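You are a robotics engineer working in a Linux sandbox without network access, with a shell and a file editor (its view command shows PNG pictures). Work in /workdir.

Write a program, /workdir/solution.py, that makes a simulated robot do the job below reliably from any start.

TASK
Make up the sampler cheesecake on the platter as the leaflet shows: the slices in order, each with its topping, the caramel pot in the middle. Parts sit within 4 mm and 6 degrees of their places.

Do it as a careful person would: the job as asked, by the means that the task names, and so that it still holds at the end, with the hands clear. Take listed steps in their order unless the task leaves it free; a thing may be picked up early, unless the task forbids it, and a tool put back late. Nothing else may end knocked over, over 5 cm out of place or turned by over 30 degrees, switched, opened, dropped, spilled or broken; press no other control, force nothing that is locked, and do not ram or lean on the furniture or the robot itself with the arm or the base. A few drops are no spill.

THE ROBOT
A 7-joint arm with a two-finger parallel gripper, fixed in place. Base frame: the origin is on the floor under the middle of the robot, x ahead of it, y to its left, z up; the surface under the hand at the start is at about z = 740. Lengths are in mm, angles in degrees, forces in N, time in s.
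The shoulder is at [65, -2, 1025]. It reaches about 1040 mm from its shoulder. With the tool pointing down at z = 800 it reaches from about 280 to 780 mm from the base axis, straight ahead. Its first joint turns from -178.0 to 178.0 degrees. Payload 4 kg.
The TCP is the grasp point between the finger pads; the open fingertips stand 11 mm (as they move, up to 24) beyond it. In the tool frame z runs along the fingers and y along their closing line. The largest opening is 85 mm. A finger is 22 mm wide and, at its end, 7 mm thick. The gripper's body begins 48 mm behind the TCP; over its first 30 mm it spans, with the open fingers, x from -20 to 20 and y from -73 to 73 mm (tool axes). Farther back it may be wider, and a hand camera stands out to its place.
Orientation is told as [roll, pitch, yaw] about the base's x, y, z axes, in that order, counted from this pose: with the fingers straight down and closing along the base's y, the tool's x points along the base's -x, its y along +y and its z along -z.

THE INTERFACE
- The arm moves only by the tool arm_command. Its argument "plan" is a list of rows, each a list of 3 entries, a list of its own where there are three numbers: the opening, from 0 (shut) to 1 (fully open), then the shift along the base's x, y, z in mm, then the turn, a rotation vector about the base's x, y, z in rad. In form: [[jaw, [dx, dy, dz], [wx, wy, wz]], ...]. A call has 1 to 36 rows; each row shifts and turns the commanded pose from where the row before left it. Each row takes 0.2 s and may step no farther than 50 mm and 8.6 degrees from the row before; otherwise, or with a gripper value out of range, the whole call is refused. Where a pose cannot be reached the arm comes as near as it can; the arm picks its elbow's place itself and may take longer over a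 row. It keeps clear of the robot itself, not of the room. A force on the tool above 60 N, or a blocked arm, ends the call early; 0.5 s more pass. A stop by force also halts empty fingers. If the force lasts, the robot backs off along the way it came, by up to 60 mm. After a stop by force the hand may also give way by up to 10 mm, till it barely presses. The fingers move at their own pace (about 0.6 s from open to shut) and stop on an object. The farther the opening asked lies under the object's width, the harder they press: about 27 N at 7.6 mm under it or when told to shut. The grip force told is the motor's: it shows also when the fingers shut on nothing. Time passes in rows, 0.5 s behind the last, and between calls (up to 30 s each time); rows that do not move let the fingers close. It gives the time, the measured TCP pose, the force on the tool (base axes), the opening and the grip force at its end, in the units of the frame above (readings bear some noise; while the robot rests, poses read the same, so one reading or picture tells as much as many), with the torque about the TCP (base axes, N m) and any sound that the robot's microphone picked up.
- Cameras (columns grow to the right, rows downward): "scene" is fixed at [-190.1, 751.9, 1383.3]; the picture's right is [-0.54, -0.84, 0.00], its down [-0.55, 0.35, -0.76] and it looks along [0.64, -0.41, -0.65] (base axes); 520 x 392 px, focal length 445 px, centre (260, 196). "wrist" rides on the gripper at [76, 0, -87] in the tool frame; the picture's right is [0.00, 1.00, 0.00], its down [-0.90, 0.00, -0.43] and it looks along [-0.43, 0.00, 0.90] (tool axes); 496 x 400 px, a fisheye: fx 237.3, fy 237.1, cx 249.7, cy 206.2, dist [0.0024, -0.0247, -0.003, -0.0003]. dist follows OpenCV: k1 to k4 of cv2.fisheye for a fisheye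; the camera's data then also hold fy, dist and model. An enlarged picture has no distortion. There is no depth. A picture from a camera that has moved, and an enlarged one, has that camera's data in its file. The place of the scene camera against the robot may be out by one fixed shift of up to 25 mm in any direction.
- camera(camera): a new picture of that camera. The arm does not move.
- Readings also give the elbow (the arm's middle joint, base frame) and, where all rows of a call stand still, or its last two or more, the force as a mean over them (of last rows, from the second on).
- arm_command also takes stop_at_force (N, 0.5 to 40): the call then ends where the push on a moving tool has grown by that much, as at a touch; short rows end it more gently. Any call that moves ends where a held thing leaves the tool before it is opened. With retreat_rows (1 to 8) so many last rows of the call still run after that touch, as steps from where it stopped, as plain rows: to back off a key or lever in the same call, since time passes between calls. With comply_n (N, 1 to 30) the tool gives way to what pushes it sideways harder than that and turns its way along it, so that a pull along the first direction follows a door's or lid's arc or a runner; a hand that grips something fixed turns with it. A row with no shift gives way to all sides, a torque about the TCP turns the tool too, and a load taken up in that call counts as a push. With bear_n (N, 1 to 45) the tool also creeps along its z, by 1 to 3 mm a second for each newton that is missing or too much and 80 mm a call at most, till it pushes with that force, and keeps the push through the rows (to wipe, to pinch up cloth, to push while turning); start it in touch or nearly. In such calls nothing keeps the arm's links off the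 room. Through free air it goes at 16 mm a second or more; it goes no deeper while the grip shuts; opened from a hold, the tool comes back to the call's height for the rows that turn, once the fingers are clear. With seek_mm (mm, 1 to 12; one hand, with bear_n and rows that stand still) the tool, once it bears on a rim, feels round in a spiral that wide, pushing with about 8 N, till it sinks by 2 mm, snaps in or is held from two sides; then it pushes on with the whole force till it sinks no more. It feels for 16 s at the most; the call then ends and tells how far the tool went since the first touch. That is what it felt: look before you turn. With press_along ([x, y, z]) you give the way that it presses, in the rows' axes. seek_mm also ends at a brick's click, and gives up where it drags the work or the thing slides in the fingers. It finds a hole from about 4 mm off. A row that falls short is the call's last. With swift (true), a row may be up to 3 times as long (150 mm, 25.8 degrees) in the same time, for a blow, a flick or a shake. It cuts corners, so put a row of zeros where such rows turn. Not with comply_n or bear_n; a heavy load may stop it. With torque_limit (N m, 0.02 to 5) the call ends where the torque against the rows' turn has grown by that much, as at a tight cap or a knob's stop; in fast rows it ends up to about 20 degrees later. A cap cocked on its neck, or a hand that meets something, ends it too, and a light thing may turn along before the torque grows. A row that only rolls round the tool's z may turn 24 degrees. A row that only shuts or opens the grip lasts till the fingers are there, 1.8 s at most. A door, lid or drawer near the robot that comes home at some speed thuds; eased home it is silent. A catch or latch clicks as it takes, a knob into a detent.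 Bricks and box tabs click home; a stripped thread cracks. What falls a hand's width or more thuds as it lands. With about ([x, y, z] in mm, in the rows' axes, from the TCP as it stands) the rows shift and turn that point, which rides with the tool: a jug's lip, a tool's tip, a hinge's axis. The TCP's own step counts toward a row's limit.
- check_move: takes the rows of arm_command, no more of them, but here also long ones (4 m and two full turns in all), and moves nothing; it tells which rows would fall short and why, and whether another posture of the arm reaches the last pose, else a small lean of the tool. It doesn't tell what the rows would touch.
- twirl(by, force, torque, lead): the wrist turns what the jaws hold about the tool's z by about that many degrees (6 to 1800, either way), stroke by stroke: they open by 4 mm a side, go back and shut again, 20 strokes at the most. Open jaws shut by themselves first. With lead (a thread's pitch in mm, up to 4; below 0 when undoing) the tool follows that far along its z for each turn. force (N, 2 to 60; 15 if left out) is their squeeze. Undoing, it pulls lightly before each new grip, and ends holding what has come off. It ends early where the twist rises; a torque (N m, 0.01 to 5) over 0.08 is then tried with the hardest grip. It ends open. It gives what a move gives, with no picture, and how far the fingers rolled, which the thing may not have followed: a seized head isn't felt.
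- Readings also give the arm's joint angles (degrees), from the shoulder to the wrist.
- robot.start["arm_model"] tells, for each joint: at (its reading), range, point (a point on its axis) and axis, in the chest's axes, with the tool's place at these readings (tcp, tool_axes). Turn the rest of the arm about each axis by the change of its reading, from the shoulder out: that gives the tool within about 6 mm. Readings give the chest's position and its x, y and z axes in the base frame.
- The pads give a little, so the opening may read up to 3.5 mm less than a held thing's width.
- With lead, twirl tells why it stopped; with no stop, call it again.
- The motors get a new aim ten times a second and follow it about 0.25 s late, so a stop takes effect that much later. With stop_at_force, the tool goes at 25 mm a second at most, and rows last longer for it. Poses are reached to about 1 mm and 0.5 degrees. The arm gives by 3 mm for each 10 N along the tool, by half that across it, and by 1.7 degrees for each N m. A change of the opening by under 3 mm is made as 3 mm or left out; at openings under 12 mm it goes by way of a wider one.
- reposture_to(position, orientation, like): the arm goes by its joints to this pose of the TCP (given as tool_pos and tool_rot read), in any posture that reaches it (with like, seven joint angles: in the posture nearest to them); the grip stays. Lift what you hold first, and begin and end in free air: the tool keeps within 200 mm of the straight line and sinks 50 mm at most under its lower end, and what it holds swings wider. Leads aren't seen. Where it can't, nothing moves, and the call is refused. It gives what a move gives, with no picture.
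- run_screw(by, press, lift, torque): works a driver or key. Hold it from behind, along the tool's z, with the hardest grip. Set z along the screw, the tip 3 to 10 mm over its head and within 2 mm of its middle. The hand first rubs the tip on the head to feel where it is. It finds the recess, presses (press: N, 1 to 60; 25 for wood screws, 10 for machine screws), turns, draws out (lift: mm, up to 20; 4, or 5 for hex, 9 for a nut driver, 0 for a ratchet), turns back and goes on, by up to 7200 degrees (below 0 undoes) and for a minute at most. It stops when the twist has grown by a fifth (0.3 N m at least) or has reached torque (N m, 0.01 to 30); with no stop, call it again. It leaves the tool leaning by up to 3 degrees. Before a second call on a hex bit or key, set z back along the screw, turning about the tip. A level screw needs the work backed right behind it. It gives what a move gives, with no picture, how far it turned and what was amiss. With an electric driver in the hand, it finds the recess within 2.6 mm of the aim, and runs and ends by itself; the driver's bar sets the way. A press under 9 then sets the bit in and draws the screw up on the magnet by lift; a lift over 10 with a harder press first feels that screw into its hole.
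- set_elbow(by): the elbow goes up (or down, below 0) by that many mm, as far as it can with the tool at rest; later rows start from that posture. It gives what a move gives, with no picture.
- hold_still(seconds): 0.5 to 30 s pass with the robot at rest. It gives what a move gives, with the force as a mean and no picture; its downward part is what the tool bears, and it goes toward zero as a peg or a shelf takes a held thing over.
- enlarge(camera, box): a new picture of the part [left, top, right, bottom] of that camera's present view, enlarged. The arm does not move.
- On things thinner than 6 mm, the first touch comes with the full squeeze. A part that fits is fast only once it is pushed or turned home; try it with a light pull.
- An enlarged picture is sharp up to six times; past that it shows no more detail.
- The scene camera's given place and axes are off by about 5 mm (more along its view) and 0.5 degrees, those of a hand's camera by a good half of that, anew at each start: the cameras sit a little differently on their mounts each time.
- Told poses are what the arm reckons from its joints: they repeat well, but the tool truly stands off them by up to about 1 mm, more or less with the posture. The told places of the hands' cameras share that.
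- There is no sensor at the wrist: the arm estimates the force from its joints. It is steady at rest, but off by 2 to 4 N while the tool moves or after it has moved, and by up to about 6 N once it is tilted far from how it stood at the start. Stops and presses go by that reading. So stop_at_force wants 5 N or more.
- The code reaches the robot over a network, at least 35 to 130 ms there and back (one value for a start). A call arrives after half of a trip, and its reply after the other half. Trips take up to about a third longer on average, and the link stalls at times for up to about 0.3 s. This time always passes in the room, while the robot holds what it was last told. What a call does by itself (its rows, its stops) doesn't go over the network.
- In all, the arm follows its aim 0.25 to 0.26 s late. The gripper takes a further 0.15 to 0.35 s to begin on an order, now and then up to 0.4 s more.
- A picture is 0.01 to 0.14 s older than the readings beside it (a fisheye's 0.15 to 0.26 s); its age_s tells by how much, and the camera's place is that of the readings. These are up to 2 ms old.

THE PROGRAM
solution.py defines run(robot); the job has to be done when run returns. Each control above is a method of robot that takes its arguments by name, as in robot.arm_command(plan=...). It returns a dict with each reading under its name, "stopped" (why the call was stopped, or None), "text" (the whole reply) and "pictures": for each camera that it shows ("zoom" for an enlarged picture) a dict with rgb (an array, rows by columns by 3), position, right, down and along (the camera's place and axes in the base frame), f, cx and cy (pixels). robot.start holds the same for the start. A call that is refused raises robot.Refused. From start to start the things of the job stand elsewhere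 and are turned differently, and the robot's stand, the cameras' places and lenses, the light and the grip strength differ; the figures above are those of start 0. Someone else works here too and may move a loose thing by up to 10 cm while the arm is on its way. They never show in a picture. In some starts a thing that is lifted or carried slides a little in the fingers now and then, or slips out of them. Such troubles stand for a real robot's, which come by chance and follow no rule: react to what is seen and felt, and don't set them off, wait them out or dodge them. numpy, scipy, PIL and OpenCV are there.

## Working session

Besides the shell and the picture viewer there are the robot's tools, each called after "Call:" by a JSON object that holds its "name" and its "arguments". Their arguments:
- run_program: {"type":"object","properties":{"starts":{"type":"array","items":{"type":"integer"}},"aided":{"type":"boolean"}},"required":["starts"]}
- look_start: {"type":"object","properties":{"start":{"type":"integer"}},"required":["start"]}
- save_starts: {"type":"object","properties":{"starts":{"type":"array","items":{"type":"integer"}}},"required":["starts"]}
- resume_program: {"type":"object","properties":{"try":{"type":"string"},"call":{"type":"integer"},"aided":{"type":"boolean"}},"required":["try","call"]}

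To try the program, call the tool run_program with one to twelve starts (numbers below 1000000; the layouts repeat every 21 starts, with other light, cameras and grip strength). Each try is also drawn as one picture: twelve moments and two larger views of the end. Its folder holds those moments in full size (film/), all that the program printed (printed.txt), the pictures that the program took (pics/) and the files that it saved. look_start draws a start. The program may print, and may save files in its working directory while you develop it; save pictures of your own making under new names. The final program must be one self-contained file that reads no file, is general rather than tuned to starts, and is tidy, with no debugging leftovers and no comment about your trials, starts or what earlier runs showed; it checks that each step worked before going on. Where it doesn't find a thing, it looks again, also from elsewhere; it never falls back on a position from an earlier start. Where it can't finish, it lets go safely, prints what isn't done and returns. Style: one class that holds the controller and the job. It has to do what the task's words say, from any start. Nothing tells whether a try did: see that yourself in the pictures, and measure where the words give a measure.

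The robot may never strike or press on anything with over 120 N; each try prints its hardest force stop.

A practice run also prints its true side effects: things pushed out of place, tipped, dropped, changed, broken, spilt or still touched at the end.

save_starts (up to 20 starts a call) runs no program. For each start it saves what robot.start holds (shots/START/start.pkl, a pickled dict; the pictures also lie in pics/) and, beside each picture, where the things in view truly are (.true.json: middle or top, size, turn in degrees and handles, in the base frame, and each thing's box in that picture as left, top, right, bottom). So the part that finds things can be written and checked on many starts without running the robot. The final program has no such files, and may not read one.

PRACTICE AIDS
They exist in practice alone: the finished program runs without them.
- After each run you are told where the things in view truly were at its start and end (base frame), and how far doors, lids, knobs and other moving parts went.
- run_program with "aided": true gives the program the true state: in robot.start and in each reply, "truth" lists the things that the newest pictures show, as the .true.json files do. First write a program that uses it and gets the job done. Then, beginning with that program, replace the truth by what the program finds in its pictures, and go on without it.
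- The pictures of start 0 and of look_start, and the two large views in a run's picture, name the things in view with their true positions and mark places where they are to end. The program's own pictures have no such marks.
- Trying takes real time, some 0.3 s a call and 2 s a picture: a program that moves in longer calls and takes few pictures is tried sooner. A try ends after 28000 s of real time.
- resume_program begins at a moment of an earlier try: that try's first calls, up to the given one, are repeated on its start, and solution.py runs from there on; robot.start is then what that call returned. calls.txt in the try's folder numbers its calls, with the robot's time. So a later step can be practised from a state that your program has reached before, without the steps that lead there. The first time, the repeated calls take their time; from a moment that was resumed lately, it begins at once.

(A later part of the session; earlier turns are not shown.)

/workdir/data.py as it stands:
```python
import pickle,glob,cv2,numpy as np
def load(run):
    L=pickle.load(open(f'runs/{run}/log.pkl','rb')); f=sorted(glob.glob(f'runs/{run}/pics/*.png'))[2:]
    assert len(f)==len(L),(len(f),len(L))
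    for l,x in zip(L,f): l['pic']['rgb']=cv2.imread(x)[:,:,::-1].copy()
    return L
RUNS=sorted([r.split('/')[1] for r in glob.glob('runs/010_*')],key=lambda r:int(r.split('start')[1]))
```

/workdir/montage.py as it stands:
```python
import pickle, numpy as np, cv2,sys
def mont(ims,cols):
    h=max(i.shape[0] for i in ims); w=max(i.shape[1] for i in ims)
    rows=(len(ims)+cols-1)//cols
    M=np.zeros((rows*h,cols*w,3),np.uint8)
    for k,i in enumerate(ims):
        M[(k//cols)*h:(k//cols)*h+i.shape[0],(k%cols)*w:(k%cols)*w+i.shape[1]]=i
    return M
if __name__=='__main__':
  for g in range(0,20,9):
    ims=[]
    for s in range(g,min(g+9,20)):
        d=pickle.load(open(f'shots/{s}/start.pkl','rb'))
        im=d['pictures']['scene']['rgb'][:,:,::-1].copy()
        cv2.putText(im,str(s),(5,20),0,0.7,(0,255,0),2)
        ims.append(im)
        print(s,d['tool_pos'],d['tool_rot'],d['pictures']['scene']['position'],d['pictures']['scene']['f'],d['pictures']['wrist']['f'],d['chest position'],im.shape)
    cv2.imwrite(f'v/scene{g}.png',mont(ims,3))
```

```bash
cd /workdir && cat src/d_plan.py src/z_dev.py
```

```text
# ---------------------------------------------------------------- holds and paths

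GAP = 4.0                               # between an open pad and the thing
HOVER = 60.0                            # how far above a grip the hand looks before it goes down
CARRY_Z = 820.0                         # the lowest that hand and load go on their way
MOST_LEAN = 62.0
MOST_SETBACKS = 4
LEAST_SQUEEZE = 1.8                     # N
BOX_MARGINS = np.array([0, 0.5, 2, 4] * 2 + [4, 8, 8])
SQUEEZE = 1.7                           # how far under a thing's width the fingers are told to shut
GRIPS = {                               # the point between the pads, and how far behind the fingertips it may lie
    "slice": (np.array([3.0, 0, 23]), (10, 5)),
    "pot": (np.array([0.0, 0, 45]), (6.5, 5)),
    "topping": (np.array([0.0, 0, 11]), (4.5, 3)),
}


def drops(thing):
    """From how far above a surface a thing may be let go."""
    return (0.5, 1.5, 2.5) if is_topping(thing) else (0.3,)


def grip_width(held):
    """The width between the pads of a thing whose pose is given in the tool frame."""
    return np.ptp(mesh(held.kind) @ held.rot[1])


def centred(held):
    across = placed(held, mesh(held.kind))[:, 1]
    return posed(held, held.pos - [0, (across.min() + across.max()) / 2, 0], held.rot)


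def seen_from(thing, pos, rot):
    return posed(thing, (thing.pos - pos) @ rot, rot.T @ thing.rot)


def carried(held, pos, rot):
    return posed(held, pos + rot @ held.pos, rot @ held.rot)


def tool_pose(held, thing):
    """The pose of the tool when what it holds stands as the thing does."""
    rot = thing.rot @ held.rot.T
    return thing.pos - rot @ held.pos, rot


def way_out(rot):
    """The direction along the pads that is nearest to straight up."""
    return unit(UP - rot[2, 1] * rot[:, 1])


def holds(thing):
    """The ways to hold a thing, each as a penalty and the thing's pose in the tool frame."""
    anchor, depths = GRIPS["topping" if is_topping(thing) else thing.kind]
    spins = (90, -90, 22.5, -22.5, 157.5, -157.5) if thing.kind == "slice" else range(0, 360, 15)
    for spin, slant in product(spins, range(-180, 180, 6)):
        rot = turn(heading(90), slant) @ TOOL_DOWN @ turn(UP, spin)
        up = rot @ thing.rot[2]
        if -up[2] < np.cos(np.radians(MOST_LEAN)) or (abs(up[1]) > 0.3 and thing.kind != "slice"):
            continue
        tip = fingertip(grip_width(posed(thing, anchor, rot)))
        for depth, aside in product(depths, (0, -5, 5)):
            held = centred(posed(thing, [aside, 0, tip - depth] - rot @ anchor, rot))
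            yield 0.08 * abs(slant) + 0.4 * abs(aside) + 2 * (depth < depths[0]) + 4 * (spin % 15 > 0), held


def resting_sides(held, thing):
    """Groups of directions of a thing's frame that may point down when it is set aside, the most useful first."""
    if held.kind == "slice":
        flanks = [heading(112.5), heading(-112.5)]
    else:
        flanks = [unit(sign * np.cross(held.rot[1], UP) + 0.15 * UP) for sign in (-1, 1)]
    return [-UP], flanks if tilt(thing) > 125 else [], [-thing.rot[2]]


def resting(held, down, spot):
    """The thing on a spot of the table, with this direction of its own frame pointing down."""
    thing = posed(held, spot, swing(down, -UP))
    return posed(thing, 2 * spot - [*middle(thing)[:2], lowest(thing)], thing.rot)


def polar(pos, rot):
    """A tool pose as distance, bearing, height, lean and twist; in these terms straight paths suit the arm."""
    facing = bearing(pos - SHOULDER)
    own = turn(UP, -facing) @ rot
    lean = swing(-UP, own[:, 2])
    twist = bearing((lean.T @ own @ TOOL_DOWN)[:, 0]) % 360
    return np.r_[level_distance(pos, SHOULDER), facing, pos[2], Rotation.from_matrix(lean).as_rotvec(), twist]


def from_polar(values):
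    distance, facing, height, *lean, twist = values
    rot = turn(UP, facing) @ Rotation.from_rotvec(lean).as_matrix() @ turn(UP, twist) @ TOOL_DOWN
    return SHOULDER * [1, 1, 0] + distance * heading(facing) + height * UP, rot


def sweep(start, end):
    """Tool poses in short steps from one pose to another."""
    a, b = polar(*start), polar(*end)
    turning = abs(b[1] - a[1]) + abs(b[6] - a[6]) + np.degrees(np.linalg.norm(b[3:6] - a[3:6]))
    count = int(max(np.linalg.norm(end[0] - start[0]) / 30, turning / 7.5)) + 2
    return [from_polar(values) for values in np.linspace(a, b, count)]


def camera_pose(eye, lean, twist=180.0):
    """The tool pose that puts the camera at eye; with a lean of 25 and no other twist it looks straight down."""
    rot = turn(UP, bearing(eye - SHOULDER) + twist) @ turn(heading(90), lean) @ TOOL_DOWN
    return eye - rot @ CAMERA_PLACE, rot


def camera_ray(pos, rot, target):
    """From the hand's camera to the target: to the right, down and ahead in the picture."""
    return CAMERA_AXES @ ((target - pos) @ rot - CAMERA_PLACE)

# ---- development only
import pickle, time, traceback
np.set_printoptions(precision=1, suppress=True, linewidth=200)
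LOG, TRUTH, EVENTS, TRACE = [], [], [], []
class Spy:
    def __init__(s, robot): s.r = robot; s.start = robot.start; s.Refused = robot.Refused; s.last = robot.start; s.n = 0
    def __getattr__(s, k):
        def call(**a):
            r = getattr(s.r, k)(**a); s.n += 1
            if 'tool_pos' in r: s.last = r
            if k == 'enlarge':
                J = JOB[0]; p = r['pictures']['zoom']
                LOG.append(dict(n=s.n, tag='/'.join(f.name for f in traceback.extract_stack()[-7:-1] if f.name not in ('w', 'picture', 'look_at', '<listcomp>', 'run', 'make_up')), pic={a: b for a, b in p.items() if a != 'rgb'}, p=J.pos, R=J.rot, w=J.width, held=J.held, white=J.white, mount=J.mount, truth=r.get('truth'), t=s.last['time'], platter=J.platter, loose=list(J.loose), seated=J.seated()))
                for t in r.get('truth') or []: TRUTH.append(t)
            if k == 'arm_command': TRACE.append((s.n, r['time'], r['tool_pos'], r['tool_rot'], r['joint angles'], r['contact_force'], r['width'], r['grip_force'], len(a['plan'])))
            if 'reach' in r.get('text', '') or 'short' in r.get('text', ''): say('TEXT', r['text'][:420].replace('\n', ' | '))
            if r.get('sound'): say('SOUND', r['sound'])
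            if r.get('stopped'): say('STOP', r['stopped'], r.get('contact_force'), r.get('width'), r.get('grip_force'))
            return r
        return call
JOB = []
def say(*a):
    J = JOB[0]; EVENTS.append(' '.join(map(str, (f"[{J.robot.n} p{len(LOG)} t{J.robot.last['time']:.0f}]",) + a)))
def vs_truth(th):
    if not th or not LOG or not LOG[-1]['truth']: return ''
    T = [t for t in LOG[-1]['truth'] if 'board' not in t['name'] and 'cloth' not in t['name'] and (th.kind in t['name'] if th.kind in ('slice', 'pot', 'platter') else th.kind == t['name'])]
    if not T: return 'no truth'
    t = min(T, key=lambda t: np.linalg.norm(middle(th) - t['centre']))
    return f"d={middle(th) - t['centre']} tilt {tilt(th):.0f}/{t.get('tilt')} " + (f"dyaw {wrap(bearing(th.rot[:, 0]) - t['yaw'], 45 if th.kind == 'platter' else 360):.1f}" if th.kind in ('slice', 'platter') else '')
def hook(nm, after):
    f = getattr(SamplerCake, nm)
    def w(s, *a, **k):
        try: r = f(s, *a, **k)
        except RuntimeError as e:
            say(nm, 'RAISED', e); raise
        after(s, r, *a); return r
    setattr(SamplerCake, nm, w)
_agreement, LAST = agreement, [0]
def agreement(t, v):
    LAST[0] = _agreement(t, v); return LAST[0]
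hook('calibrate_camera', lambda s, r: say('calibrated', s.platter.pos, s.mount[:3], np.degrees(s.mount[3:]), vs_truth(s.platter)))
hook('locate_platter', lambda s, r: say('platter', s.platter.pos, vs_truth(s.platter)))
hook('survey', lambda s, r: say('survey', len(s.loose), f'right {bearing(s.table.right):.1f} wall {s.table.wall - s.centre @ s.table.right:.0f}'))
hook('inspect', lambda s, r, g: say('inspect', name(g), g.pos, r and f'tilt {tilt(r):.0f} z {lowest(r):.1f}', f'{LAST[0]:.2f}', vs_truth(r)))
hook('confirm', lambda s, r, t, v: say('   confirm', name(t), (r.pos - t.pos)[:2], f'{wrap(bearing(r.rot[:, 0]) - bearing(t.rot[:, 0])):.1f} a={LAST[0]:.2f}', vs_truth(r)))
hook('choose_hold', lambda s, r, t, sl: say('hold', name(t), r and (f'slant {angle_between(r.rot[:, 2], -UP):.0f} pos {r.pos} polar {polar(*tool_pose(r, t))[[0, 6]]} lean {angle_between(tool_pose(r, t)[1][:, 2], -UP):.0f}')))
hook('choose_goal', lambda s, r, sl: say('   goal', 'seat' if r[1] else f'ASIDE {r[0].pos} tilt {tilt(r[0]):.0f}', f'polar {polar(*tool_pose(s.held, r[0]))[[0, 6]]} lean {angle_between(tool_pose(s.held, r[0])[1][:, 2], -UP):.0f}'))
hook('grip', lambda s, r, o: say('   grip', f'{o:.1f}', s.width, s.squeeze, s.robot.last['joint angles'][2]))
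hook('check_landing', lambda s, r, *a: None)
hook('has_slid', lambda s, r: say('   in hand', 'SLID' * r, f'a={LAST[0]:.2f}', s.width, s.squeeze, vs_truth(carried(s.held, s.pos, s.rot))))
hook('set_opening', lambda s, r, o: None)
hook('check_seated', lambda s, r, sl, *a: say('   NOT SEATED') if not sl.thing else say('   SEATED', name(sl), f'a={LAST[0]:.2f}', vs_truth(sl.thing), (sl.thing.pos - s.seat(sl).pos) @ s.seat(sl).rot, f'{wrap(bearing(sl.thing.rot[:, 0]) - bearing(s.seat(sl).rot[:, 0])):.1f}' * (sl.kind == 'slice')))
def run(robot):
    J = SamplerCake(Spy(robot)); JOB.append(J); t0 = time.time()
    try: J.make_up()
    finally:
        pickle.dump(LOG, open('log.pkl', 'wb')); pickle.dump({k: v for k, v in vars(J).items() if k != 'robot'}, open('state.pkl', 'wb'))
        open('trace.txt', 'w').write('\n'.join(map(str, TRACE)))
        open('events.txt', 'w').write('\n'.join(EVENTS) + '\n')
        print(f'seated {len(J.seated())} pictures {len(LOG)} real {time.time() - t0:.0f}s cpu {time.process_time():.0f}s')
```

```bash
cd /workdir && head -c 29000 src/e_job.py
```

```text
# ---------------------------------------------------------------- the controller and the job

class SamplerCake:
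    """Keeps track of the things on the table, and moves them to their slots on the platter one by one.

    A step that fails raises RuntimeError; the hand then backs off, looks the table over again and carries on.
    """

    def __init__(self, robot):
        self.robot = robot
        self.read(robot.start)
        self.opening = FULL_OPENING
        self.white, self.mount = np.zeros(3), np.zeros(6)
        self.centre = self.platter = self.table = None
        self.loose = []
        self.held = None                # in the tool frame
        self.taken = None               # the held thing as it stood
        self.illusion = None            # its true pose, in the frame of the pose that it appears to have in the hand
        parts = [("slice", flavour) for flavour in FLAVOURS] + [("pot", "caramel")]
        parts += [(kind, flavour) for flavour, kind in TOPPINGS.items()]
        self.slots = [SimpleNamespace(kind=kind, flavour=flavour, sector=sector, thing=None) for kind, flavour in parts
                      for sector in ([0] if kind == "pot" else range(FLAVOURS.index(flavour), 8, 4))]

    # ------------------------------------------------------------ moving

    def read(self, reply):
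        self.pos = np.array(reply["tool_pos"], float)
        self.rot = Rotation.from_euler("xyz", reply["tool_rot"], degrees=True).as_matrix() @ TOOL_DOWN
        self.width, self.squeeze, self.elbow_swing = reply["width"], reply["grip_force"], reply["joint angles"][2]

    def follow(self, poses, step=40.0, **options):
        """Go through these tool poses along straight lines, and come to rest."""
        jaw, rows, (pos, rot) = self.opening / FULL_OPENING, [], (self.pos, self.rot)
        for next_pos, next_rot in poses:
            shift, spin = next_pos - pos, Rotation.from_matrix(next_rot @ rot.T).as_rotvec()
            count = int(max(np.linalg.norm(shift) / step, np.degrees(np.linalg.norm(spin)) / 8.2)) + 1
            rows += [[jaw, (shift / count).tolist(), (spin / count).tolist()]] * count
            pos, rot = next_pos, next_rot
        rows += [[jaw, [0, 0, 0], [0, 0, 0]]] * 2
        for first in range(0, len(rows), 36):
            reply = self.robot.arm_command(plan=rows[first:first + 36], **options)
            self.read(reply)
            if reply["stopped"] and poses:
                raise RuntimeError(f"the arm stopped: {reply['stopped']}")
        if np.linalg.norm(self.pos - pos) > 8:
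            raise RuntimeError("the arm fell short")

    def settle(self, pos, rot, tolerance):
        """Take out what a move has left of its error."""
        for _ in range(4):
            error = Rotation.from_matrix(rot @ self.rot.T).as_rotvec()
            if max(np.linalg.norm(pos - self.pos), np.degrees(np.linalg.norm(error))) < tolerance:
                break
            self.follow([(self.pos + 0.7 * (pos - self.pos), Rotation.from_rotvec(0.7 * error).as_matrix() @ self.rot)])

    def set_opening(self, opening):
        self.opening = opening
        self.follow([])

    def travel(self, pos, rot):
        """Go to a pose over everything that is on the table, as low as that is safe."""
        cloud, here = self.obstacles(), (self.pos, self.rot)
        own = box_corners(hand_boxes(self.width)).reshape(-1, 3)
        if self.held:
            own = np.vstack([own, placed(self.held, mesh(self.held.kind))])
        inward = from_polar([500, bearing(self.pos + pos - 2 * SHOULDER), max(self.pos[2], pos[2]), 0, 0, 0, 180])
        for route in (sweep(here, (pos, rot)), sweep(here, inward) + sweep(inward, (pos, rot))):
            for floor in CARRY_Z + np.array([0, 15, 50]):
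                path = [(p + max(0, floor - p[2] - (own @ r[2]).min()) * UP, r) for p, r in route]
                if all(within_reach(*pose, 6) and self.clearance(*pose, self.opening, cloud, self.held) > 4
                       for pose in path[1:-1]):
                    self.follow(path + [(pos, rot)])
                    if abs(self.elbow_swing) > 25:
                        self.read(self.robot.set_elbow(by=300))
                        self.follow([])
                    return
        raise RuntimeError("there is no clear way for the hand")

    def unwind(self):
        """Rise, and take the posture that all paths start from: elbow up, wrist in the middle of its range."""
        self.follow([(self.pos * [1, 1, 0] + 1100 * UP, self.rot)])
        facing = float(bearing(self.centre - SHOULDER))
        pos, rot = camera_pose(SHOULDER + 400 * heading(facing) + 150 * UP, 25)
        orientation = Rotation.from_matrix(rot @ TOOL_DOWN).as_euler("xyz", degrees=True)
        self.read(self.robot.reposture_to(position=pos.tolist(), orientation=orientation.tolist(),
                                          like=[facing, 0, 0, 90, 0, 60, 0]))

    # ------------------------------------------------------------ what is where

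    def seated(self):
        return [slot.thing for slot in self.slots if slot.thing]

    def others(self, thing=None):
        return [other for other in self.loose + self.seated() if other is not thing]

    def obstacles(self, but=None):
        """Points on everything that the hand has to keep clear of."""
        if not self.table:
            return np.zeros((0, 3))
        return np.vstack([self.table.clutter] + [placed(t, mesh(t.kind)) for t in self.others(but) + [self.platter]])

    def support(self, points):
        """The height of table, board or platter under these points."""
        if not self.table:
            return np.full(points.shape[:-1], TABLE_Z)
        out = level_distance(points, self.platter.pos)
        return np.select([out < RIM_RADIUS, out < PLATTER_RADIUS], [TABLE_Z + FLOOR_HEIGHT, TABLE_Z + RIM_HEIGHT],
                         self.table.height[cells(self.table, points)])

    def headroom(self, pos, rot, opening):
        """How far the hand stays from the surface under it and from the wall."""
        corners = box_corners(hand_boxes(opening)) @ rot.T + pos
        gaps = corners[..., 2] - self.support(corners)
        if self.table:
            gaps = np.minimum(gaps, self.table.wall - corners @ self.table.right)
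        return (gaps.min(axis=1) - BOX_MARGINS).min()

    def clearance(self, pos, rot, opening, cloud, load=None):
        """How far the hand, and its load if one is given, stay from everything."""
        boxes, margins = hand_boxes(opening), BOX_MARGINS
        if load:
            points = placed(load, mesh(load.kind))
            boxes, margins = np.vstack([boxes, [[points.min(axis=0), points.max(axis=0)]]]), np.r_[margins, 0]
        near = (cloud - pos) @ rot
        near = near[np.all((near > boxes[:, 0].min(axis=0) - 20) & (near < boxes[:, 1].max(axis=0) + 20), axis=1)]
        outside = np.maximum(np.maximum(boxes[:, :1] - near, near - boxes[:, 1:]), 0)
        gaps = np.sqrt(np.einsum("ijk,ijk->ij", outside, outside).min(axis=1, initial=400))
        return min((gaps - margins).min(), self.headroom(pos, rot, opening))

    def slice_under(self, slot):
        return next(other.thing for other in self.slots if other.kind == "slice" and other.sector == slot.sector)

    def seat(self, slot):
        """The pose that the leaflet gives a slot's part."""
        pos, rot = self.platter.pos + FLOOR_HEIGHT * UP, np.eye(3)
        if slot.kind == "slice":
            rot = self.platter.rot @ turn(UP, 45 * slot.sector)
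            pos = pos + SLICE_MIDDLE * rot[:, 0]
        elif slot.kind != "pot":
            pos = placed(self.slice_under(slot), RING_SEAT)
        return make_thing(slot.kind, slot.flavour, pos, rot)

    def wanted(self, thing):
        """How many more things like this one are to be found."""
        same = [slot for slot in self.slots if alike(slot, thing) and not slot.thing]
        return len(same) - bool(self.held and alike(self.held, thing))

    # ------------------------------------------------------------ looking

    def picture(self, box, show_load=False):
        """A part of the hand camera's view, without the fingers and what they hold."""
        picture = self.robot.enlarge(camera="wrist", box=[int(side) for side in box])["pictures"]["zoom"]
        view = mounted(make_view(picture, self.pos + self.rot @ CAMERA_PLACE, self.white), self.mount)
        for corners in box_corners(hand_boxes(self.width)[:9]):
            blank_out(view, corners @ self.rot.T + self.pos)
        if self.held and not show_load:
            blank_out(view, placed(carried(self.held, self.pos, self.rot), mesh(self.held.kind)), 2)
        return view

    def look_at(self, thing, margin=12.0, show_load=False):
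        lens, ray = self.robot.start["pictures"]["wrist"], camera_ray(self.pos, self.rot, middle(thing))
        spot = lens["f"] * np.arccos(unit(ray)[2]) * unit(ray[:2]) + [lens["cx"], lens["cy"]]
        half = max(40, lens["f"] * np.arctan((radius(thing) + margin) / np.linalg.norm(ray)))
        return self.picture(np.clip(np.r_[spot - half, spot + half], 0, 2 * lens["rgb"].shape[1::-1]), show_load)

    def look_round(self, thing, margin=12.0):
        """Close views of a thing from three sides, as far apart as the arm and the room allow."""
        target, cloud, stations = middle(thing), self.obstacles(), []
        for side in bearing(target - SHOULDER) + np.arange(0, 360, 30):
            eye = target + 140 * heading(side) + 215 * UP
            for pose in (camera_pose(eye, lean) for lean in (0, -12, 12, 25, 38)):
                _, down, ahead = unit(camera_ray(*pose, target))
                if -0.6 < down < -0.05 and ahead > 0.72 and within_reach(*pose) \
                        and self.clearance(*pose, self.opening, cloud, self.held) > 8:
                    stations.append((eye, pose))
                    break
        if len(stations) < 3:
            raise RuntimeError(f"the hand can't get round the {name(thing)}")
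        three = max(combinations(stations, 3), key=lambda s: np.cross(s[1][0] - s[0][0], s[2][0] - s[0][0])[2].round())
        views = []
        for _, pose in three:
            self.travel(*pose)
            views.append(self.look_at(thing, margin))
        return views

    def sight_platter(self):
        """Find the platter from high up: from over where it last was, or else from elsewhere."""
        last = (self.platter.pos if self.platter else self.centre) - SHOULDER
        for distance, aside in ((np.hypot(*last[:2]) - 70, 0), (300, -30), (300, 30)):
            self.travel(*camera_pose(SHOULDER + distance * heading(bearing(last) + aside) + 125 * UP, 25))
            view = self.picture(OVERVIEW)
            platter = find_platter(view, view.eye)
            if agreement(platter, [view]) > 0.35:
                return platter, view
        raise RuntimeError("the platter isn't to be seen")

    def calibrate_camera(self):
        """Learn the light, and how the camera sits on the hand, from views of the empty platter from all round."""
        platter, view = self.sight_platter()
        wood = np.median(sample(view, placed(platter, circle(PLATTER_RADIUS + 10, 0, 100))[None])[0], axis=0)
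        self.white = self.white + wood - WOOD_TO_WHITE
        views, target, facing = [view], middle(platter), bearing(platter.pos - SHOULDER)
        for twist, lean, distance in ((180, 20, 330), (90, 0, 240), (30, 0, 240), (180, 0, 240), (270, 0, 240),
                                      (330, 0, 240)):
            rot = turn(UP, facing + twist) @ turn(heading(90), lean) @ TOOL_DOWN
            pos = target - rot @ (CAMERA_PLACE + distance * CAMERA_AXES[2])
            if within_reach(pos, rot):
                self.travel(pos, rot)
                views.append(self.look_at(platter))
        platter, mount = calibrate(views, platter)
        views = [mounted(view, mount) for view in views]
        if len(views) < 5 or min(agreement(platter, [view]) for view in views) < 0.4:
            raise RuntimeError("the views of the platter don't agree")
        self.platter = posed(platter, platter.pos, turn(UP, rib_bearing(platter, views[1:]) + 22.5))
        self.mount = mount

    def locate_platter(self):
        """Measure the platter's pose anew; what is on it goes along."""
        old, (platter, _) = self.platter, self.sight_platter()
        if level_distance(platter.pos, old.pos) > 3:
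            self.shift_platter(posed(old, platter.pos, old.rot))
        views = self.look_round(self.platter)
        bare = [hidden_by(view, self.seated(), self.platter) for view in views]
        platter = fit(self.platter, bare, (3, 2, 1.5, 1), (0, 1))
        spin = wrap(rib_bearing(platter, views) + 22.5 - bearing(platter.rot[:, 0]), 45)
        self.shift_platter(posed(platter, platter.pos, turn(UP, spin) @ platter.rot))
        return views

    def shift_platter(self, platter):
        for slot in self.slots:
            if slot.thing:
                slot.thing = carried(seen_from(slot.thing, self.platter.pos, self.platter.rot), platter.pos, platter.rot)
        self.platter = platter

    def survey(self):
        """Map the table from above, and find and measure the parts that are still to go on the platter."""
        frame, out = turn(UP, bearing(self.centre - SHOULDER)), level_distance(self.centre, SHOULDER)
        stations = [(max(out - 210, 310), aside) for aside in (-310, -155, 0, 155, 310)]
        stations += [(out + 10, aside) for aside in (300, 100, -100, -300)]
        views = []
        for ahead, aside in stations:
            self.travel(*camera_pose(SHOULDER + frame @ [ahead, aside, 125], 25))
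            views.append(self.picture(SURVEY))
        self.table = map_table(views, self.platter)
        if not self.seated():
            spin = 45 * np.round((bearing(self.table.right) - bearing(self.platter.rot[:, 0])) / 45)
            self.platter.rot = turn(UP, spin) @ self.platter.rot
        for view, thing in product(views, self.seated() + [self.platter]):
            blank_out(view, placed(thing, mesh(thing.kind)), 3)
        known, self.loose = self.loose, []
        for small, height, size in ((False, 35, 24), (True, 16, 8)):
            kinds = {(slot.kind, slot.flavour) for slot in self.slots if is_topping(slot) == small and self.wanted(slot)}
            for guess in candidates(views, self.table, sorted(kinds), height, size):
                if self.adopt(guess, showing(guess, views) or views, known):
                    for view in views:
                        blank_out(view, placed(self.loose[-1], mesh(guess.kind)), 3)

    def adopt(self, guess, far_views, known):
        """Add a thing to the loose ones if it is wanted, and if a close look bears the guess out."""
        if sum(alike(guess, other) for other in self.loose) >= self.wanted(guess):
            return False
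        guess = (find_large_pose if guess.kind == "slice" else find_level_pose)(guess, far_views)
        if agreement(guess, far_views) < 0.3:
            return False
        same = [other for other in known if alike(guess, other) and level_distance(middle(guess), middle(other)) < 4]
        thing = same[0] if same else self.inspect(guess)
        if thing:
            self.loose.append(thing)
        return bool(thing)

    def inspect(self, guess):
        """A thing's pose from close views, or None if it isn't there."""
        views = [hidden_by(view, self.others(guess), guess) for view in self.look_round(guess)]
        if is_topping(guess):
            thing = find_topping_pose(guess, views, self.support)
        else:
            thing = best_fit([guess, find_large_pose(guess, views)], views, (3, 2, 1.5, 1, 1))
        if likeness(thing, views) < 0.5 or colour_share(thing, views) < 0.25:
            return None
        on_platter = level_distance(thing.pos, self.platter.pos) < PLATTER_RADIUS
        levels = (FLOOR_HEIGHT, FLOOR_HEIGHT + RING_SEAT[2]) if on_platter else (0, BOARD_HEIGHT)
        return fit(at_rest(thing, TABLE_Z + np.array(levels)), views, (1.5, 1), (0, 1))

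    def confirm(self, thing, view):
        """A thing's pose, refined by one view; it has to be about where it is thought to be."""
        views = [hidden_by(view, self.others(thing), thing)]
        found = fit(thing, views, (3, 2, 1.5, 1, 0.7), (0, 1, 5) if thing.kind == "slice" else (0, 1))
        if agreement(found, views) < 0.42 or level_distance(found.pos, thing.pos) > 4:
            raise RuntimeError(f"the {name(thing)} isn't where it was")
        return found

    def check_landing(self, held, thing, view):
        """See that nothing has come to stand where the fingers are to go."""
        view = changed(view, clear=view.clear.copy())
        for other in self.others() + [thing, self.platter]:
            blank_out(view, placed(other, mesh(other.kind)), 3)
        pos, rot = tool_pose(held, thing)
        half, tip = grip_width(held) / 2 + GAP, fingertip(grip_width(held))
        for side in (-1, 1):
            zone = np.array(list(product(range(-12, 13, 3), side * (half + np.arange(0, 13, 3)), (tip, tip - 6))))
            zone = (zone @ rot.T + pos)[None]
            if max(sample(view, zone, view.colours[tint] & view.clear).mean() for tint in TINTS) > 0.12:
                raise RuntimeError(f"something stands beside the {name(thing)}")

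    def in_tool_frame(self, view):
        return changed(view, eye=(view.eye - self.pos) @ self.rot, axes=view.axes @ self.rot)

    def has_slid(self):
        """See that the thing is still between the fingers, and note how it sits there now."""
        if self.squeeze < LEAST_SQUEEZE / 2:
            raise RuntimeError(f"the {name(self.held)} is out of the fingers")
        view = self.in_tool_frame(self.look_at(carried(self.held, self.pos, self.rot), show_load=True))
        apparent = find_held_pose(self.held, view)
        held = centred(carried(self.illusion, apparent.pos, apparent.rot))
        if not differ(held, self.held, 1.2, 2):
            return False
        self.held = held
        return True

    # ------------------------------------------------------------ planning

    def cost(self, held, thing, cloud):
        """How awkward it is for the hand to take or leave a thing at this pose; infinite if it can't be done."""
        (pos, rot), width = tool_pose(held, thing), grip_width(held)
        way, lean = way_out(rot), angle_between(rot[:, 2], -UP)
        if lean > MOST_LEAN or self.headroom(pos, rot, width) < 1 \
                or not (within_reach(pos, rot) and within_reach(pos + (HOVER + 15) * way, rot)):
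            return np.inf
        room = np.inf
        for back, opening in ((0, width), (0, width + 2 * GAP), (20, width + 2 * GAP), (HOVER, width + 2 * GAP)):
            room = min(room, self.clearance(pos + back * way, rot, opening, cloud))
            if room < 1:
                return np.inf
        return 8 / room + lean / 20 + (abs(polar(pos, rot)[6] - 180) / 90) ** 2

    def seats(self, held, slot):
        """The poses in which a thing may be let go on its seat, with penalties."""
        seat = self.seat(slot)
        for spin, drop in product([0] if slot.kind == "slice" else range(0, 360, 30), drops(held)):
            yield drop, posed(seat, seat.pos + drop * UP, turn(UP, spin) @ seat.rot)

    def rests(self, held, downs, spots):
        """The poses in which a thing may be let go on a free spot, with penalties; a topping rights itself a little."""
        for down, slack, drop in product(downs, (0, 8, 16) if is_topping(held) else (0,), drops(held)):
            down = turn(np.cross(down, held.rot[2]), min(slack, angle_between(down, held.rot[2]))) @ down
            for spot in spots:
                thing = resting(held, down, spot + drop * UP)
                if self.headroom(*tool_pose(held, thing), grip_width(held)) < 1:
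                    break
                for spin in range(0, 360, 30):
                    yield drop + 0.3 * slack, turned(thing, turn(UP, spin) @ thing.rot)

    def free_spots(self, but=None):
        """The roomiest level spots of the table in easy reach."""
        table = self.table
        free = table.room > 0
        free[cells(table, self.obstacles(but))] = False
        free &= level_distance(table.grid, self.platter.pos) > PLATTER_RADIUS
        room = CELL * ndimage.distance_transform_edt(free) * (abs(level_distance(table.grid, SHOULDER) - 560) < 110)
        return [np.r_[table.grid[cell][:2], table.height[cell]] for cell in islice(peaks(room, 45, 120), 3)]

    def best_goal(self, held, goals, cloud):
        rated = [(penalty + self.cost(held, goal, cloud), goal) for penalty, goal in goals]
        return min(rated, key=lambda pair: pair[0], default=(np.inf, None))

    def stages(self, thing, slot, spots):
        """Where a held thing may go, best first: to its seat, or else to a free spot for a better hold."""
        yield lambda held: self.seats(held, slot)
        for k in range(3):
            yield lambda held: self.rests(held, resting_sides(held, thing)[k], spots)

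    def choose_hold(self, thing, slot):
        """The hold that brings a thing nearest to its seat, or None if it can't be taken."""
        cloud = self.obstacles(thing)
        options = [(penalty + self.cost(held, thing, cloud), held) for penalty, held in holds(thing)]
        options = sorted((option for option in options if option[0] < np.inf), key=lambda option: option[0])
        for goals in self.stages(thing, slot, self.free_spots(thing)):
            plans = ((cost + self.best_goal(held, goals(held), cloud)[0], held) for cost, held in options)
            plans = list(islice((plan for plan in plans if plan[0] < np.inf), 10))
            if plans:
                return min(plans, key=lambda plan: plan[0])[1]
        return None

    def choose_goal(self, slot):
        """Where the held thing is to be let go, and whether that is its seat."""
        for stage, goals in enumerate(self.stages(self.taken, slot, self.free_spots())):
            cost, goal = self.best_goal(self.held, goals(self.held), self.obstacles())
            if cost < np.inf:
                return goal, stage == 0
        raise RuntimeError(f"there is no way to set the {name(self.held)} down")

    # ------------------------------------------------------------ handling

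    def take(self, slot):
        """Pick up a part for this slot."""
        for thing in [thing for thing in self.loose if alike(thing, slot)]:
            held = self.choose_hold(thing, slot)
            if held:
                break
        else:
            raise RuntimeError(f"no {name(slot)} can be taken")
        pos, rot = tool_pose(held, thing)
        above = HOVER * way_out(rot)
        self.opening = grip_width(held) + 2 * GAP
        self.travel(pos + above, rot)
        self.loose = [other for other in self.loose if other is not thing]
        view = self.look_at(thing, 20)
        thing = self.confirm(thing, view)
        self.check_landing(held, thing, view)
        pos, rot = tool_pose(held, thing)
        self.follow([(pos + above, rot), (pos, rot)], stop_at_force=8)
        view = self.look_at(thing)
        thing = self.confirm(thing, view)
        true = seen_from(thing, self.pos, self.rot)
        apparent = find_held_pose(true, self.in_tool_frame(view))
        self.settle(*tool_pose(held, thing), 0.9)
        self.grip(grip_width(held) - SQUEEZE)
        self.held, self.taken = centred(seen_from(thing, self.pos, self.rot)), thing
        self.illusion = seen_from(true, apparent.pos, apparent.rot)
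        self.follow([(self.pos + above, self.rot)], 15)

    def grip(self, opening):
        """Shut the fingers just enough to hold soft food without a dent."""
        for _ in range(4):
            self.set_opening(opening)
            if self.squeeze > LEAST_SQUEEZE:
                return
            self.set_opening(opening + SQUEEZE + GAP)
            opening -= 0.6
        raise RuntimeError("the fingers shut on nothing")

    def put(self, slot):
        """Set the held part on its seat if the hold allows that, or else aside to take it anew."""
        for _ in range(4):
            goal, on_seat = self.choose_goal(slot)
            pos, rot = tool_pose(self.held, goal)
            self.travel(pos + HOVER * way_out(rot), rot)
            if not self.has_slid():
                break
        if on_seat:
            goal.pos += self.seat_shift(slot)
        pos, rot = tool_pose(self.held, goal)
        way = way_out(rot)
        self.follow([(pos + HOVER * way, rot), (pos + 6 * way, rot)], stop_at_force=8)
        self.settle(pos + 6 * way, rot, 0.55)
        self.follow([(pos, rot)], stop_at_force=8)
        self.set_opening(grip_width(self.held) + 2 * GAP)
        self.held = None
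        self.follow([(self.pos + HOVER * way, self.rot)], 20)
        if on_seat:
            self.check_seated(slot, posed(goal, self.seat(slot).pos, goal.rot), [self.look_at(goal)])
        else:
            self.find_again(goal)

    def find_again(self, guess):
        thing = self.inspect(guess)
        if not thing:
            raise RuntimeError(f"the {name(guess)} isn't where it was left")
        self.loose.insert(0, thing)

    def seat_shift(self, slot):
        """Look at what a part is to stand on, and tell how far its seat is from where it was thought to be."""
        before = self.seat(slot).pos
        if is_topping(slot):
            base = self.slice_under(slot)
            base.pos = self.confirm(base, self.look_at(base)).pos
        else:
            self.shift_platter(self.confirm(self.platter, self.look_at(self.platter)))
        return self.seat(slot).pos - before

    def check_seated(self, slot, thing, views):
        """Count a part as seated if the views, or else closer ones, show that; otherwise it is loose again."""
        slot.thing, seat = None, self.seat(slot)
        views = [hidden_by(view, self.others(), thing) for view in views]
        found = fit(thing, views, (2, 1.5, 1, 0.7), (0, 1, 5) if thing.kind == "slice" else (0, 1))
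        if agreement(found, views) < 0.55 or differ(found, seat, 1.8, 2.5):
            self.find_again(found)
            if differ(self.loose[0], seat, 2.5, 3.5):
                return
            found = self.loose.pop(0)
        slot.thing = found

    # ------------------------------------------------------------ the job

    def make_up(self):
        scene = self.robot.start["pictures"]["scene"]
        view = make_view(scene, scene["position"], self.white)
        self.centre = find_platter(view, view.eye + view.axes[2] * (TABLE_Z - view.eye[2]) / view.axes[2, 2]).pos
        self.unwind()
        stale, setbacks = True, 0
        while setbacks < MOST_SETBACKS:
            slot = next((slot for slot in self.slots if not slot.thing), None)
            try:
                if stale:
                    if self.platter:
                        self.locate_platter()
                    else:
                        self.calibrate_camera()
                    self.survey()
                    stale = False
                elif not slot:
                    break
                elif self.held:
                    self.put(slot)
                else:
                    self.take(slot)
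            except RuntimeError as trouble:
                print(f"Looking again, as {trouble}.")
                stale, setbacks = True, setbacks + 1
                self.back_off()
        self.back_off()

    def back_off(self):
        if self.squeeze < LEAST_SQUEEZE / 2:
            self.held = None
        self.follow([(self.pos + max(0, 870 - self.pos[2]) * way_out(self.rot), self.rot)], 20)


def run(robot):
    SamplerCake(robot).make_up()
```

```bash
cd /workdir && cat dev.py | head -80; cat mk.sh; ls runs | tail -20; grep -v TEXT runs/018_start2/events.txt | cut -c1-170 | tail -75
```

```text
import sys,pickle,glob,time
sys.path.insert(0,'/workdir')
import numpy as np
np.set_printoptions(precision=2,suppress=True,linewidth=170)
for f in sorted(glob.glob('/workdir/src/[a-y]_*.py')): exec(compile(open(f).read(),f,'exec'))
from montage import mont
from data import load,RUNS
def rgb_of(v,g=.7):
    im=np.exp(v.log); return np.ascontiguousarray((255*np.clip(im/np.percentile(im,99.5),0,1)**g).astype('u1')[:,:,::-1])
def draw(v,things,col=(0,255,0),mask=True,g=.7):
    im=rgb_of(v,g)
    if mask:
        cs,_=cv2.findContours(1-v.clear,cv2.RETR_LIST,cv2.CHAIN_APPROX_NONE); cv2.drawContours(im,cs,-1,(255,128,0),1)
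    for t in things:
        for u in project(v,edges(t,v.eye)[0]):
            if abs(u).max()<2000: cv2.circle(im,(int(u[0]*16),int(u[1]*16)),14,col,-1,cv2.LINE_AA,4)
    return im
def oldview(l,mount=np.zeros(6),white=np.zeros(3)):
    v=mounted(make_view(l['pic'],l['p']+l['R']@CAMERA_PLACE,white),mount)
    for c in box_corners(hand_boxes(l['w'])[:9]): blank_out(v,c@l['R'].T+l['p'])
    return v
import os
def rload(run):
    run=glob.glob(f'runs/{run}*')[0]
    L=pickle.load(open(f'{run}/log.pkl','rb')); f=sorted(glob.glob(f'{run}/pics/*zoom*.png'))
    assert len(f)==len(L),(len(f),len(L))
    for l,x in zip(L,f): l['file']=x
    return L
def rview(l,mount=None,show_load=False):
    pic=dict(l['pic'],rgb=cv2.imread(l['file'])[:,:,::-1].copy())
    v=mounted(make_view(pic,l['p']+l['R']@CAMERA_PLACE,l['white']),l['mount'] if mount is None else mount)
    for c in box_corners(hand_boxes(l['w'])[:9]): blank_out(v,c@l['R'].T+l['p'])
    if l['held'] and not show_load: blank_out(v,placed(carried(l['held'],l['p'],l['R']),mesh(l['held'].kind)),2)
    return v
#!/bin/bash
# mk.sh dev|final
cd /workdir
if [ "$1" = final ]; then cat src/[a-y]_*.py > solution.py; else cat src/*.py > solution.py; fi
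python3 -c "import solution" && wc -l solution.py
006_start0
007_start0
008_start0
010_start0
010_start10
010_start11
010_start13
010_start15
010_start16
010_start3
010_start7
011_start7
012_start7
013_start0
014_start2
015_start2
016_start2
017_start2
018_start2
018_start4
[197 p81 t334]    confirm platter [ 0.3 -0.4] 0.0 a=0.78 d=[-0.  -0.   0.5] tilt 0/0 dyaw 0.5
[202 p82 t342]    SEATED lemon slice a=0.79 d=[-0.1 -0.2 -0.4] tilt 0/0 dyaw 0.6 [-0.1  0.2  0. ] 0.1
[202 p82 t342] hold lemon slice slant 0 pos [ 0.  -0.  34.1] polar [650.  270.9] lean 0
[206 p83 t353]    confirm lemon slice [ 0.2 -0.2] 0.2 a=0.77 d=[-0.1 -0.5 -0.3] tilt 0/0 dyaw 0.1
[208 p84 t357]    confirm lemon slice [0.3 0.1] -0.2 a=0.75 d=[ 0.2 -0.5 -0.3] tilt 0/0 dyaw -0.2
[209 p84 t359]    grip 48.3 49.5 4.6 -3.3
[210 p84 t361]    goal seat polar [522.5 231.8] lean 0
[212 p85 t364]    in hand  a=0.74 49.5 4.4 d=[ 0.1 -0.3  0.3] tilt 0/0 dyaw -0.3
[213 p86 t364]    confirm platter [-0.2  0.1] 0.0 a=0.80 d=[-0.2  0.   0.5] tilt 0/0 dyaw 0.5
[221 p87 t375]    SEATED lemon slice a=0.81 d=[ 0.1  0.2 -0.4] tilt 0/0 dyaw 0.7 [-0.2 -0.7  0. ] 0.2
[221 p87 t375] hold chocolate slice slant 0 pos [ 0.   0.  34.1] polar [694.4 171.3] lean 0
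[223 p88 t380]    confirm chocolate slice [0.3 0.1] 0.3 a=0.76 d=[-0.  -0.  -0.3] tilt 0/0 dyaw -0.1
[225 p89 t383]    confirm chocolate slice [-0.1  0. ] 0.2 a=0.71 d=[-0.1  0.  -0.3] tilt 0/0 dyaw 0.2
[226 p89 t385]    grip 48.3 49.5 4.6 15.8
[227 p89 t387]    goal seat polar [620.4 278.8] lean 0
[229 p90 t392]    in hand  a=0.77 49.3 3.7 d=[-0.2 -0.1  0.7] tilt 0/0 dyaw -0.0
[230 p91 t392]    confirm platter [ 0.1 -0.3] 0.0 a=0.75 d=[-0.1 -0.3  0.5] tilt 0/0 dyaw 0.5
[238 p92 t403]    SEATED chocolate slice a=0.66 d=[-0.2 -0.3 -0.4] tilt 0/0 dyaw 0.3 [0.2 0.1 0. ] -0.2
[238 p92 t403] hold chocolate slice slant 0 pos [ 0.  -0.  34.1] polar [339.5 114. ] lean 0
[242 p93 t413]    confirm chocolate slice [-0. -0.] 0.1 a=0.75 d=[-0.3  0.1 -0.3] tilt 0/0 dyaw 0.1
[244 p94 t416]    confirm chocolate slice [-0.1  0.1] -0.4 a=0.71 d=[-0.4  0.1 -0.3] tilt 0/0 dyaw -0.3
[246 p94 t419]    grip 48.3 49.5 3.5 23.9
[247 p94 t421]    goal seat polar [512. 281.] lean 0
[249 p95 t428]    in hand  a=0.78 49.5 4.4 d=[ 0.3 -0.3  0.4] tilt 0/0 dyaw -0.7
[250 p96 t428]    confirm platter [ 0.2 -0. ] 0.0 a=0.82 d=[ 0.1 -0.3  0.5] tilt 0/0 dyaw 0.5
[255 p97 t436]    SEATED chocolate slice a=0.74 d=[-0.2 -0.5 -0.4] tilt 0/0 dyaw 0.3 [ 0.5 -0.1  0. ] -0.2
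[255 p97 t436] hold blackberry slice slant 0 pos [ 0.  -0.  34.1] polar [546.7 171.8] lean 0
[257 p98 t442]    confirm blackberry slice [-0.1 -0.3] -0.0 a=0.74 d=[-0.8 -0.6 -0.3] tilt 0/0 dyaw 0.2
[259 p99 t446]    confirm blackberry slice [-0.   0.2] 0.0 a=0.68 d=[-0.8 -0.4 -0.3] tilt 0/0 dyaw 0.2
[260 p99 t447]    grip 48.3 49.5 3.7 15.8
[261 p99 t449]    goal seat polar [599.2 140.5] lean 0
[265 p100 t454]    in hand  a=0.73 49.3 4.3 d=[-0.7 -0.6  0. ] tilt 0/0 dyaw 0.7
[266 p101 t454]    confirm platter [-0.2  0.2] 0.0 a=0.81 d=[-0.1 -0.1  0.5] tilt 0/0 dyaw 0.5
[273 p102 t464]    SEATED blackberry slice a=0.71 d=[-0.3 -0.3 -0.4] tilt 0/0 dyaw 0.7 [-0.1 -0.4  0. ] 0.2
[273 p102 t464] hold blackberry slice slant 0 pos [ 0.   0.  34.1] polar [503.5 329. ] lean 0
[277 p103 t475]    confirm blackberry slice [0.2 0.1] -0.2 a=0.75 d=[-0.3 -0.2 -0.4] tilt 0/0 dyaw -0.4
[279 p104 t479]    confirm blackberry slice [0.6 0.3] 0.1 a=0.72 d=[ 0.3  0.1 -0.4] tilt 0/0 dyaw -0.3
[280 p104 t480]    grip 48.3 49.5 3.4 -16.5
[281 p104 t482]    goal seat polar [537.2 149.8] lean 0
[285 p105 t492]    in hand  a=0.67 49.3 3.9 d=[-0.   0.5 -0.2] tilt 0/0 dyaw 0.3
[286 p106 t492]    confirm platter [-0.4  0.3] 0.0 a=0.81 d=[-0.5  0.2  0.5] tilt 0/0 dyaw 0.5
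[291 p107 t500]    SEATED blackberry slice a=0.74 d=[ 0.  -0.1 -0.4] tilt 0/0 dyaw 0.9 [-0.8  0.9  0. ] 0.4
[291 p107 t500] hold caramel pot slant 18 pos [-13.9   0.   56.4] polar [730.6 144.1] lean 5
[295 p108 t508]    confirm caramel pot [ 0.8 -0.7] 0.0 a=0.76 no truth
[297 p109 t511]    confirm caramel pot [-0.  0.] 0.0 a=0.77 no truth
[298 p109 t513]    grip 53.3 54.8 19.5 24.3
[299 p109 t514]    goal seat polar [562.4 191.9] lean 18
[301 p110 t518]    in hand  a=0.76 54.8 20.3 no truth
[302 p111 t518]    confirm platter [ 0.2 -0.1] 0.0 a=0.81 d=[-0.2  0.1  0.5] tilt 0/0 dyaw 0.5
[307 p112 t526]    SEATED caramel pot a=0.75 no truth [ 0.1 -0.5  0. ] 
[307 p112 t526] hold truffle slant 0 pos [ 0.   0.  30.8] polar [505.9 171.4] lean 0
[309 p113 t534]    confirm truffle [-0.   0.4] 0.0 a=0.91 d=[-0.2  0.  -0.4] tilt 0/0 
[311 p114 t538]    confirm truffle [-0.3 -0. ] 0.0 a=0.90 d=[-0.6  0.  -0.4] tilt 0/0 
[312 p114 t540]    grip 19.3 20.0 33.6 20.3
[313 p114 t541] STOP stopped in row 1: the held thing left the tool; the commanded pose is now the measured one [1.0, -0.7, 0.4] 28.4 0.0
[322 p118 t555] platter [531.9 312.9 740. ] d=[-0.1 -0.1  0.5] tilt 0/0 dyaw -22.5
[348 p130 t594] inspect truffle [564.2  45.6 749.4] tilt 0 z 750.0 0.76 d=[-0.2 -0.1 -0.4] tilt 0/0 
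[348 p130 t594] survey 8 right -45.0 wall 507
[348 p130 t594] hold truffle slant 0 pos [ 0.   0.  30.8] polar [506.  178.3] lean 0
[350 p131 t602]    confirm truffle [-0.1  0.1] 0.0 a=0.91 d=[-0.4 -0.  -0.4] tilt 0/0 
[352 p132 t606]    confirm truffle [ 0.2 -0.1] 0.0 a=0.90 d=[-0.2 -0.1 -0.4] tilt 0/0 
[355 p132 t611]    grip 19.3 20.5 9.7 11.3
[356 p132 t613]    goal seat polar [618.5 173.3] lean 0
[358 p133 t616]    in hand  a=0.90 20.5 9.8 d=[-0.4 -0.1  0.2] tilt 0/0 
[359 p134 t616] confirm RAISED the chocolate slice isn't where it was
[368 p138 t630] platter [532. 313. 740.] d=[-0.  -0.   0.5] tilt 0/0 dyaw -22.5
[386 p147 t655] survey 7 right -44.9 wall 507
[386 p147 t655]    goal seat polar [618.6 173.3] lean 0
[388 p148 t663]    in hand  a=0.89 20.5 10.1 d=[-0.2  0.3  0.4] tilt 0/0 
[389 p149 t663] confirm RAISED the chocolate slice isn't where it was
[398 p153 t676] platter [532.  312.8 740. ] d=[ 0.  -0.2  0.5] tilt 0/0 dyaw -22.0
[418 p162 t702] survey 7 right -45.0 wall 507
[418 p162 t702]    goal seat polar [618.3 173.2] lean 0
[420 p163 t710]    in hand  a=0.89 20.5 9.5 d=[-0.6 -0.1 -0.4] tilt 0/0 
[421 p164 t710] confirm RAISED the chocolate slice isn't where it was
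```

View /workdir/start0/pics/000_scene.png

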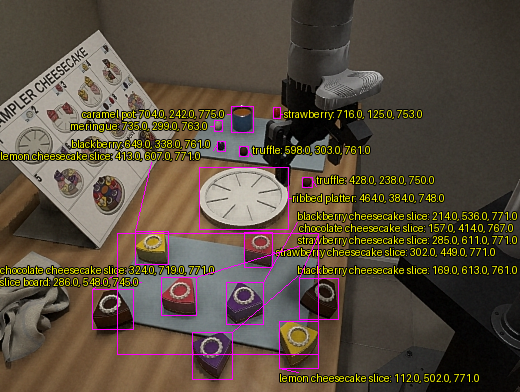

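```bash
cd /workdir && sed -n '1,3p' runs/018_start2/calls.txt | cut -c1-300; grep -E '^(309|310|311|312|313|314|352|353|354|355|356)\b' runs/018_start2/calls.txt | cut -c1-400; python3 - <<'E'
import ast
for run in ('018_start2','018_start4'):
    T=[ast.literal_eval(l) for l in open(f'/workdir/runs/{run}/trace.txt')]
    print(run)
    prev=None
    for t in T:
        if prev and (t[7]>0.5 and prev[7]<=0.5 or (t[8]==2 and t[6]<prev[6]-1)):
            print(t[0], 'dt %.2f'%(t[1]-prev[1]), 'w',prev[6],'->',t[6],'F',t[7], 'rows',t[8])
        prev=t
E
```

```text
1 1.2 s arm_command
2 8.9 s reposture_to
3 11.1 s arm_command
309 534.5 s enlarge
310 538.1 s arm_command
311 538.1 s enlarge
312 540.2 s arm_command
313 540.8 s arm_command
314 542.7 s arm_command
352 605.7 s enlarge
353 607.8 s arm_command
354 609.3 s arm_command
355 610.9 s arm_command
356 612.9 s arm_command
018_start2
161 dt 2.20 w 62.5 -> 53.2 F 16.8 rows 2
177 dt 1.40 w 58.1 -> 49.5 F 4.3 rows 2
193 dt 1.50 w 58.1 -> 49.5 F 3.7 rows 2
209 dt 1.50 w 58.1 -> 49.5 F 4.6 rows 2
226 dt 1.60 w 58.1 -> 49.5 F 4.6 rows 2
246 dt 1.30 w 58.1 -> 49.5 F 3.5 rows 2
260 dt 1.40 w 58.1 -> 49.5 F 3.7 rows 2
280 dt 1.50 w 58.1 -> 49.5 F 3.4 rows 2
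298 dt 1.40 w 63.1 -> 54.8 F 19.5 rows 2
312 dt 2.10 w 29.3 -> 20.0 F 33.6 rows 2
353 dt 2.20 w 29.3 -> 29.3 F 0.6 rows 2
354 dt 1.50 w 29.3 -> 24.9 F 0.1 rows 2
355 dt 1.60 w 24.9 -> 20.5 F 9.7 rows 2
018_start4
151 dt 1.60 w 58.0 -> 49.6 F 3.6 rows 2
165 dt 1.70 w 58.4 -> 49.6 F 2.8 rows 2
180 dt 1.40 w 58.4 -> 49.6 F 3.1 rows 2
194 dt 1.70 w 58.4 -> 49.6 F 3.4 rows 2
214 dt 1.60 w 58.4 -> 49.6 F 2.8 rows 2
230 dt 1.70 w 58.4 -> 49.6 F 3.2 rows 2
249 dt 1.40 w 58.4 -> 49.6 F 3.3 rows 2
263 dt 1.50 w 58.4 -> 49.6 F 2.9 rows 2
277 dt 1.50 w 63.2 -> 54.4 F 3.0 rows 2
293 dt 1.70 w 29.2 -> 20.8 F 3.7 rows 2
311 dt 1.60 w 29.2 -> 20.8 F 3.2 rows 2
330 dt 1.50 w 29.2 -> 20.8 F 3.2 rows 2
347 dt 2.20 w 29.6 -> 20.8 F 3.7 rows 2
365 dt 1.40 w 29.6 -> 20.0 F 1.3 rows 2
367 dt 2.00 w 24.8 -> 18.4 F 0.1 rows 2
369 dt 1.30 w 24.4 -> 18.4 F 0.7 rows 2
371 dt 1.60 w 23.2 -> 18.0 F 1.9 rows 2
386 dt 1.60 w 28.8 -> 20.0 F 2.7 rows 2
400 dt 1.60 w 28.8 -> 20.0 F 3.3 rows 2
421 dt 1.40 w 28.8 -> 20.0 F 3.3 rows 2
```

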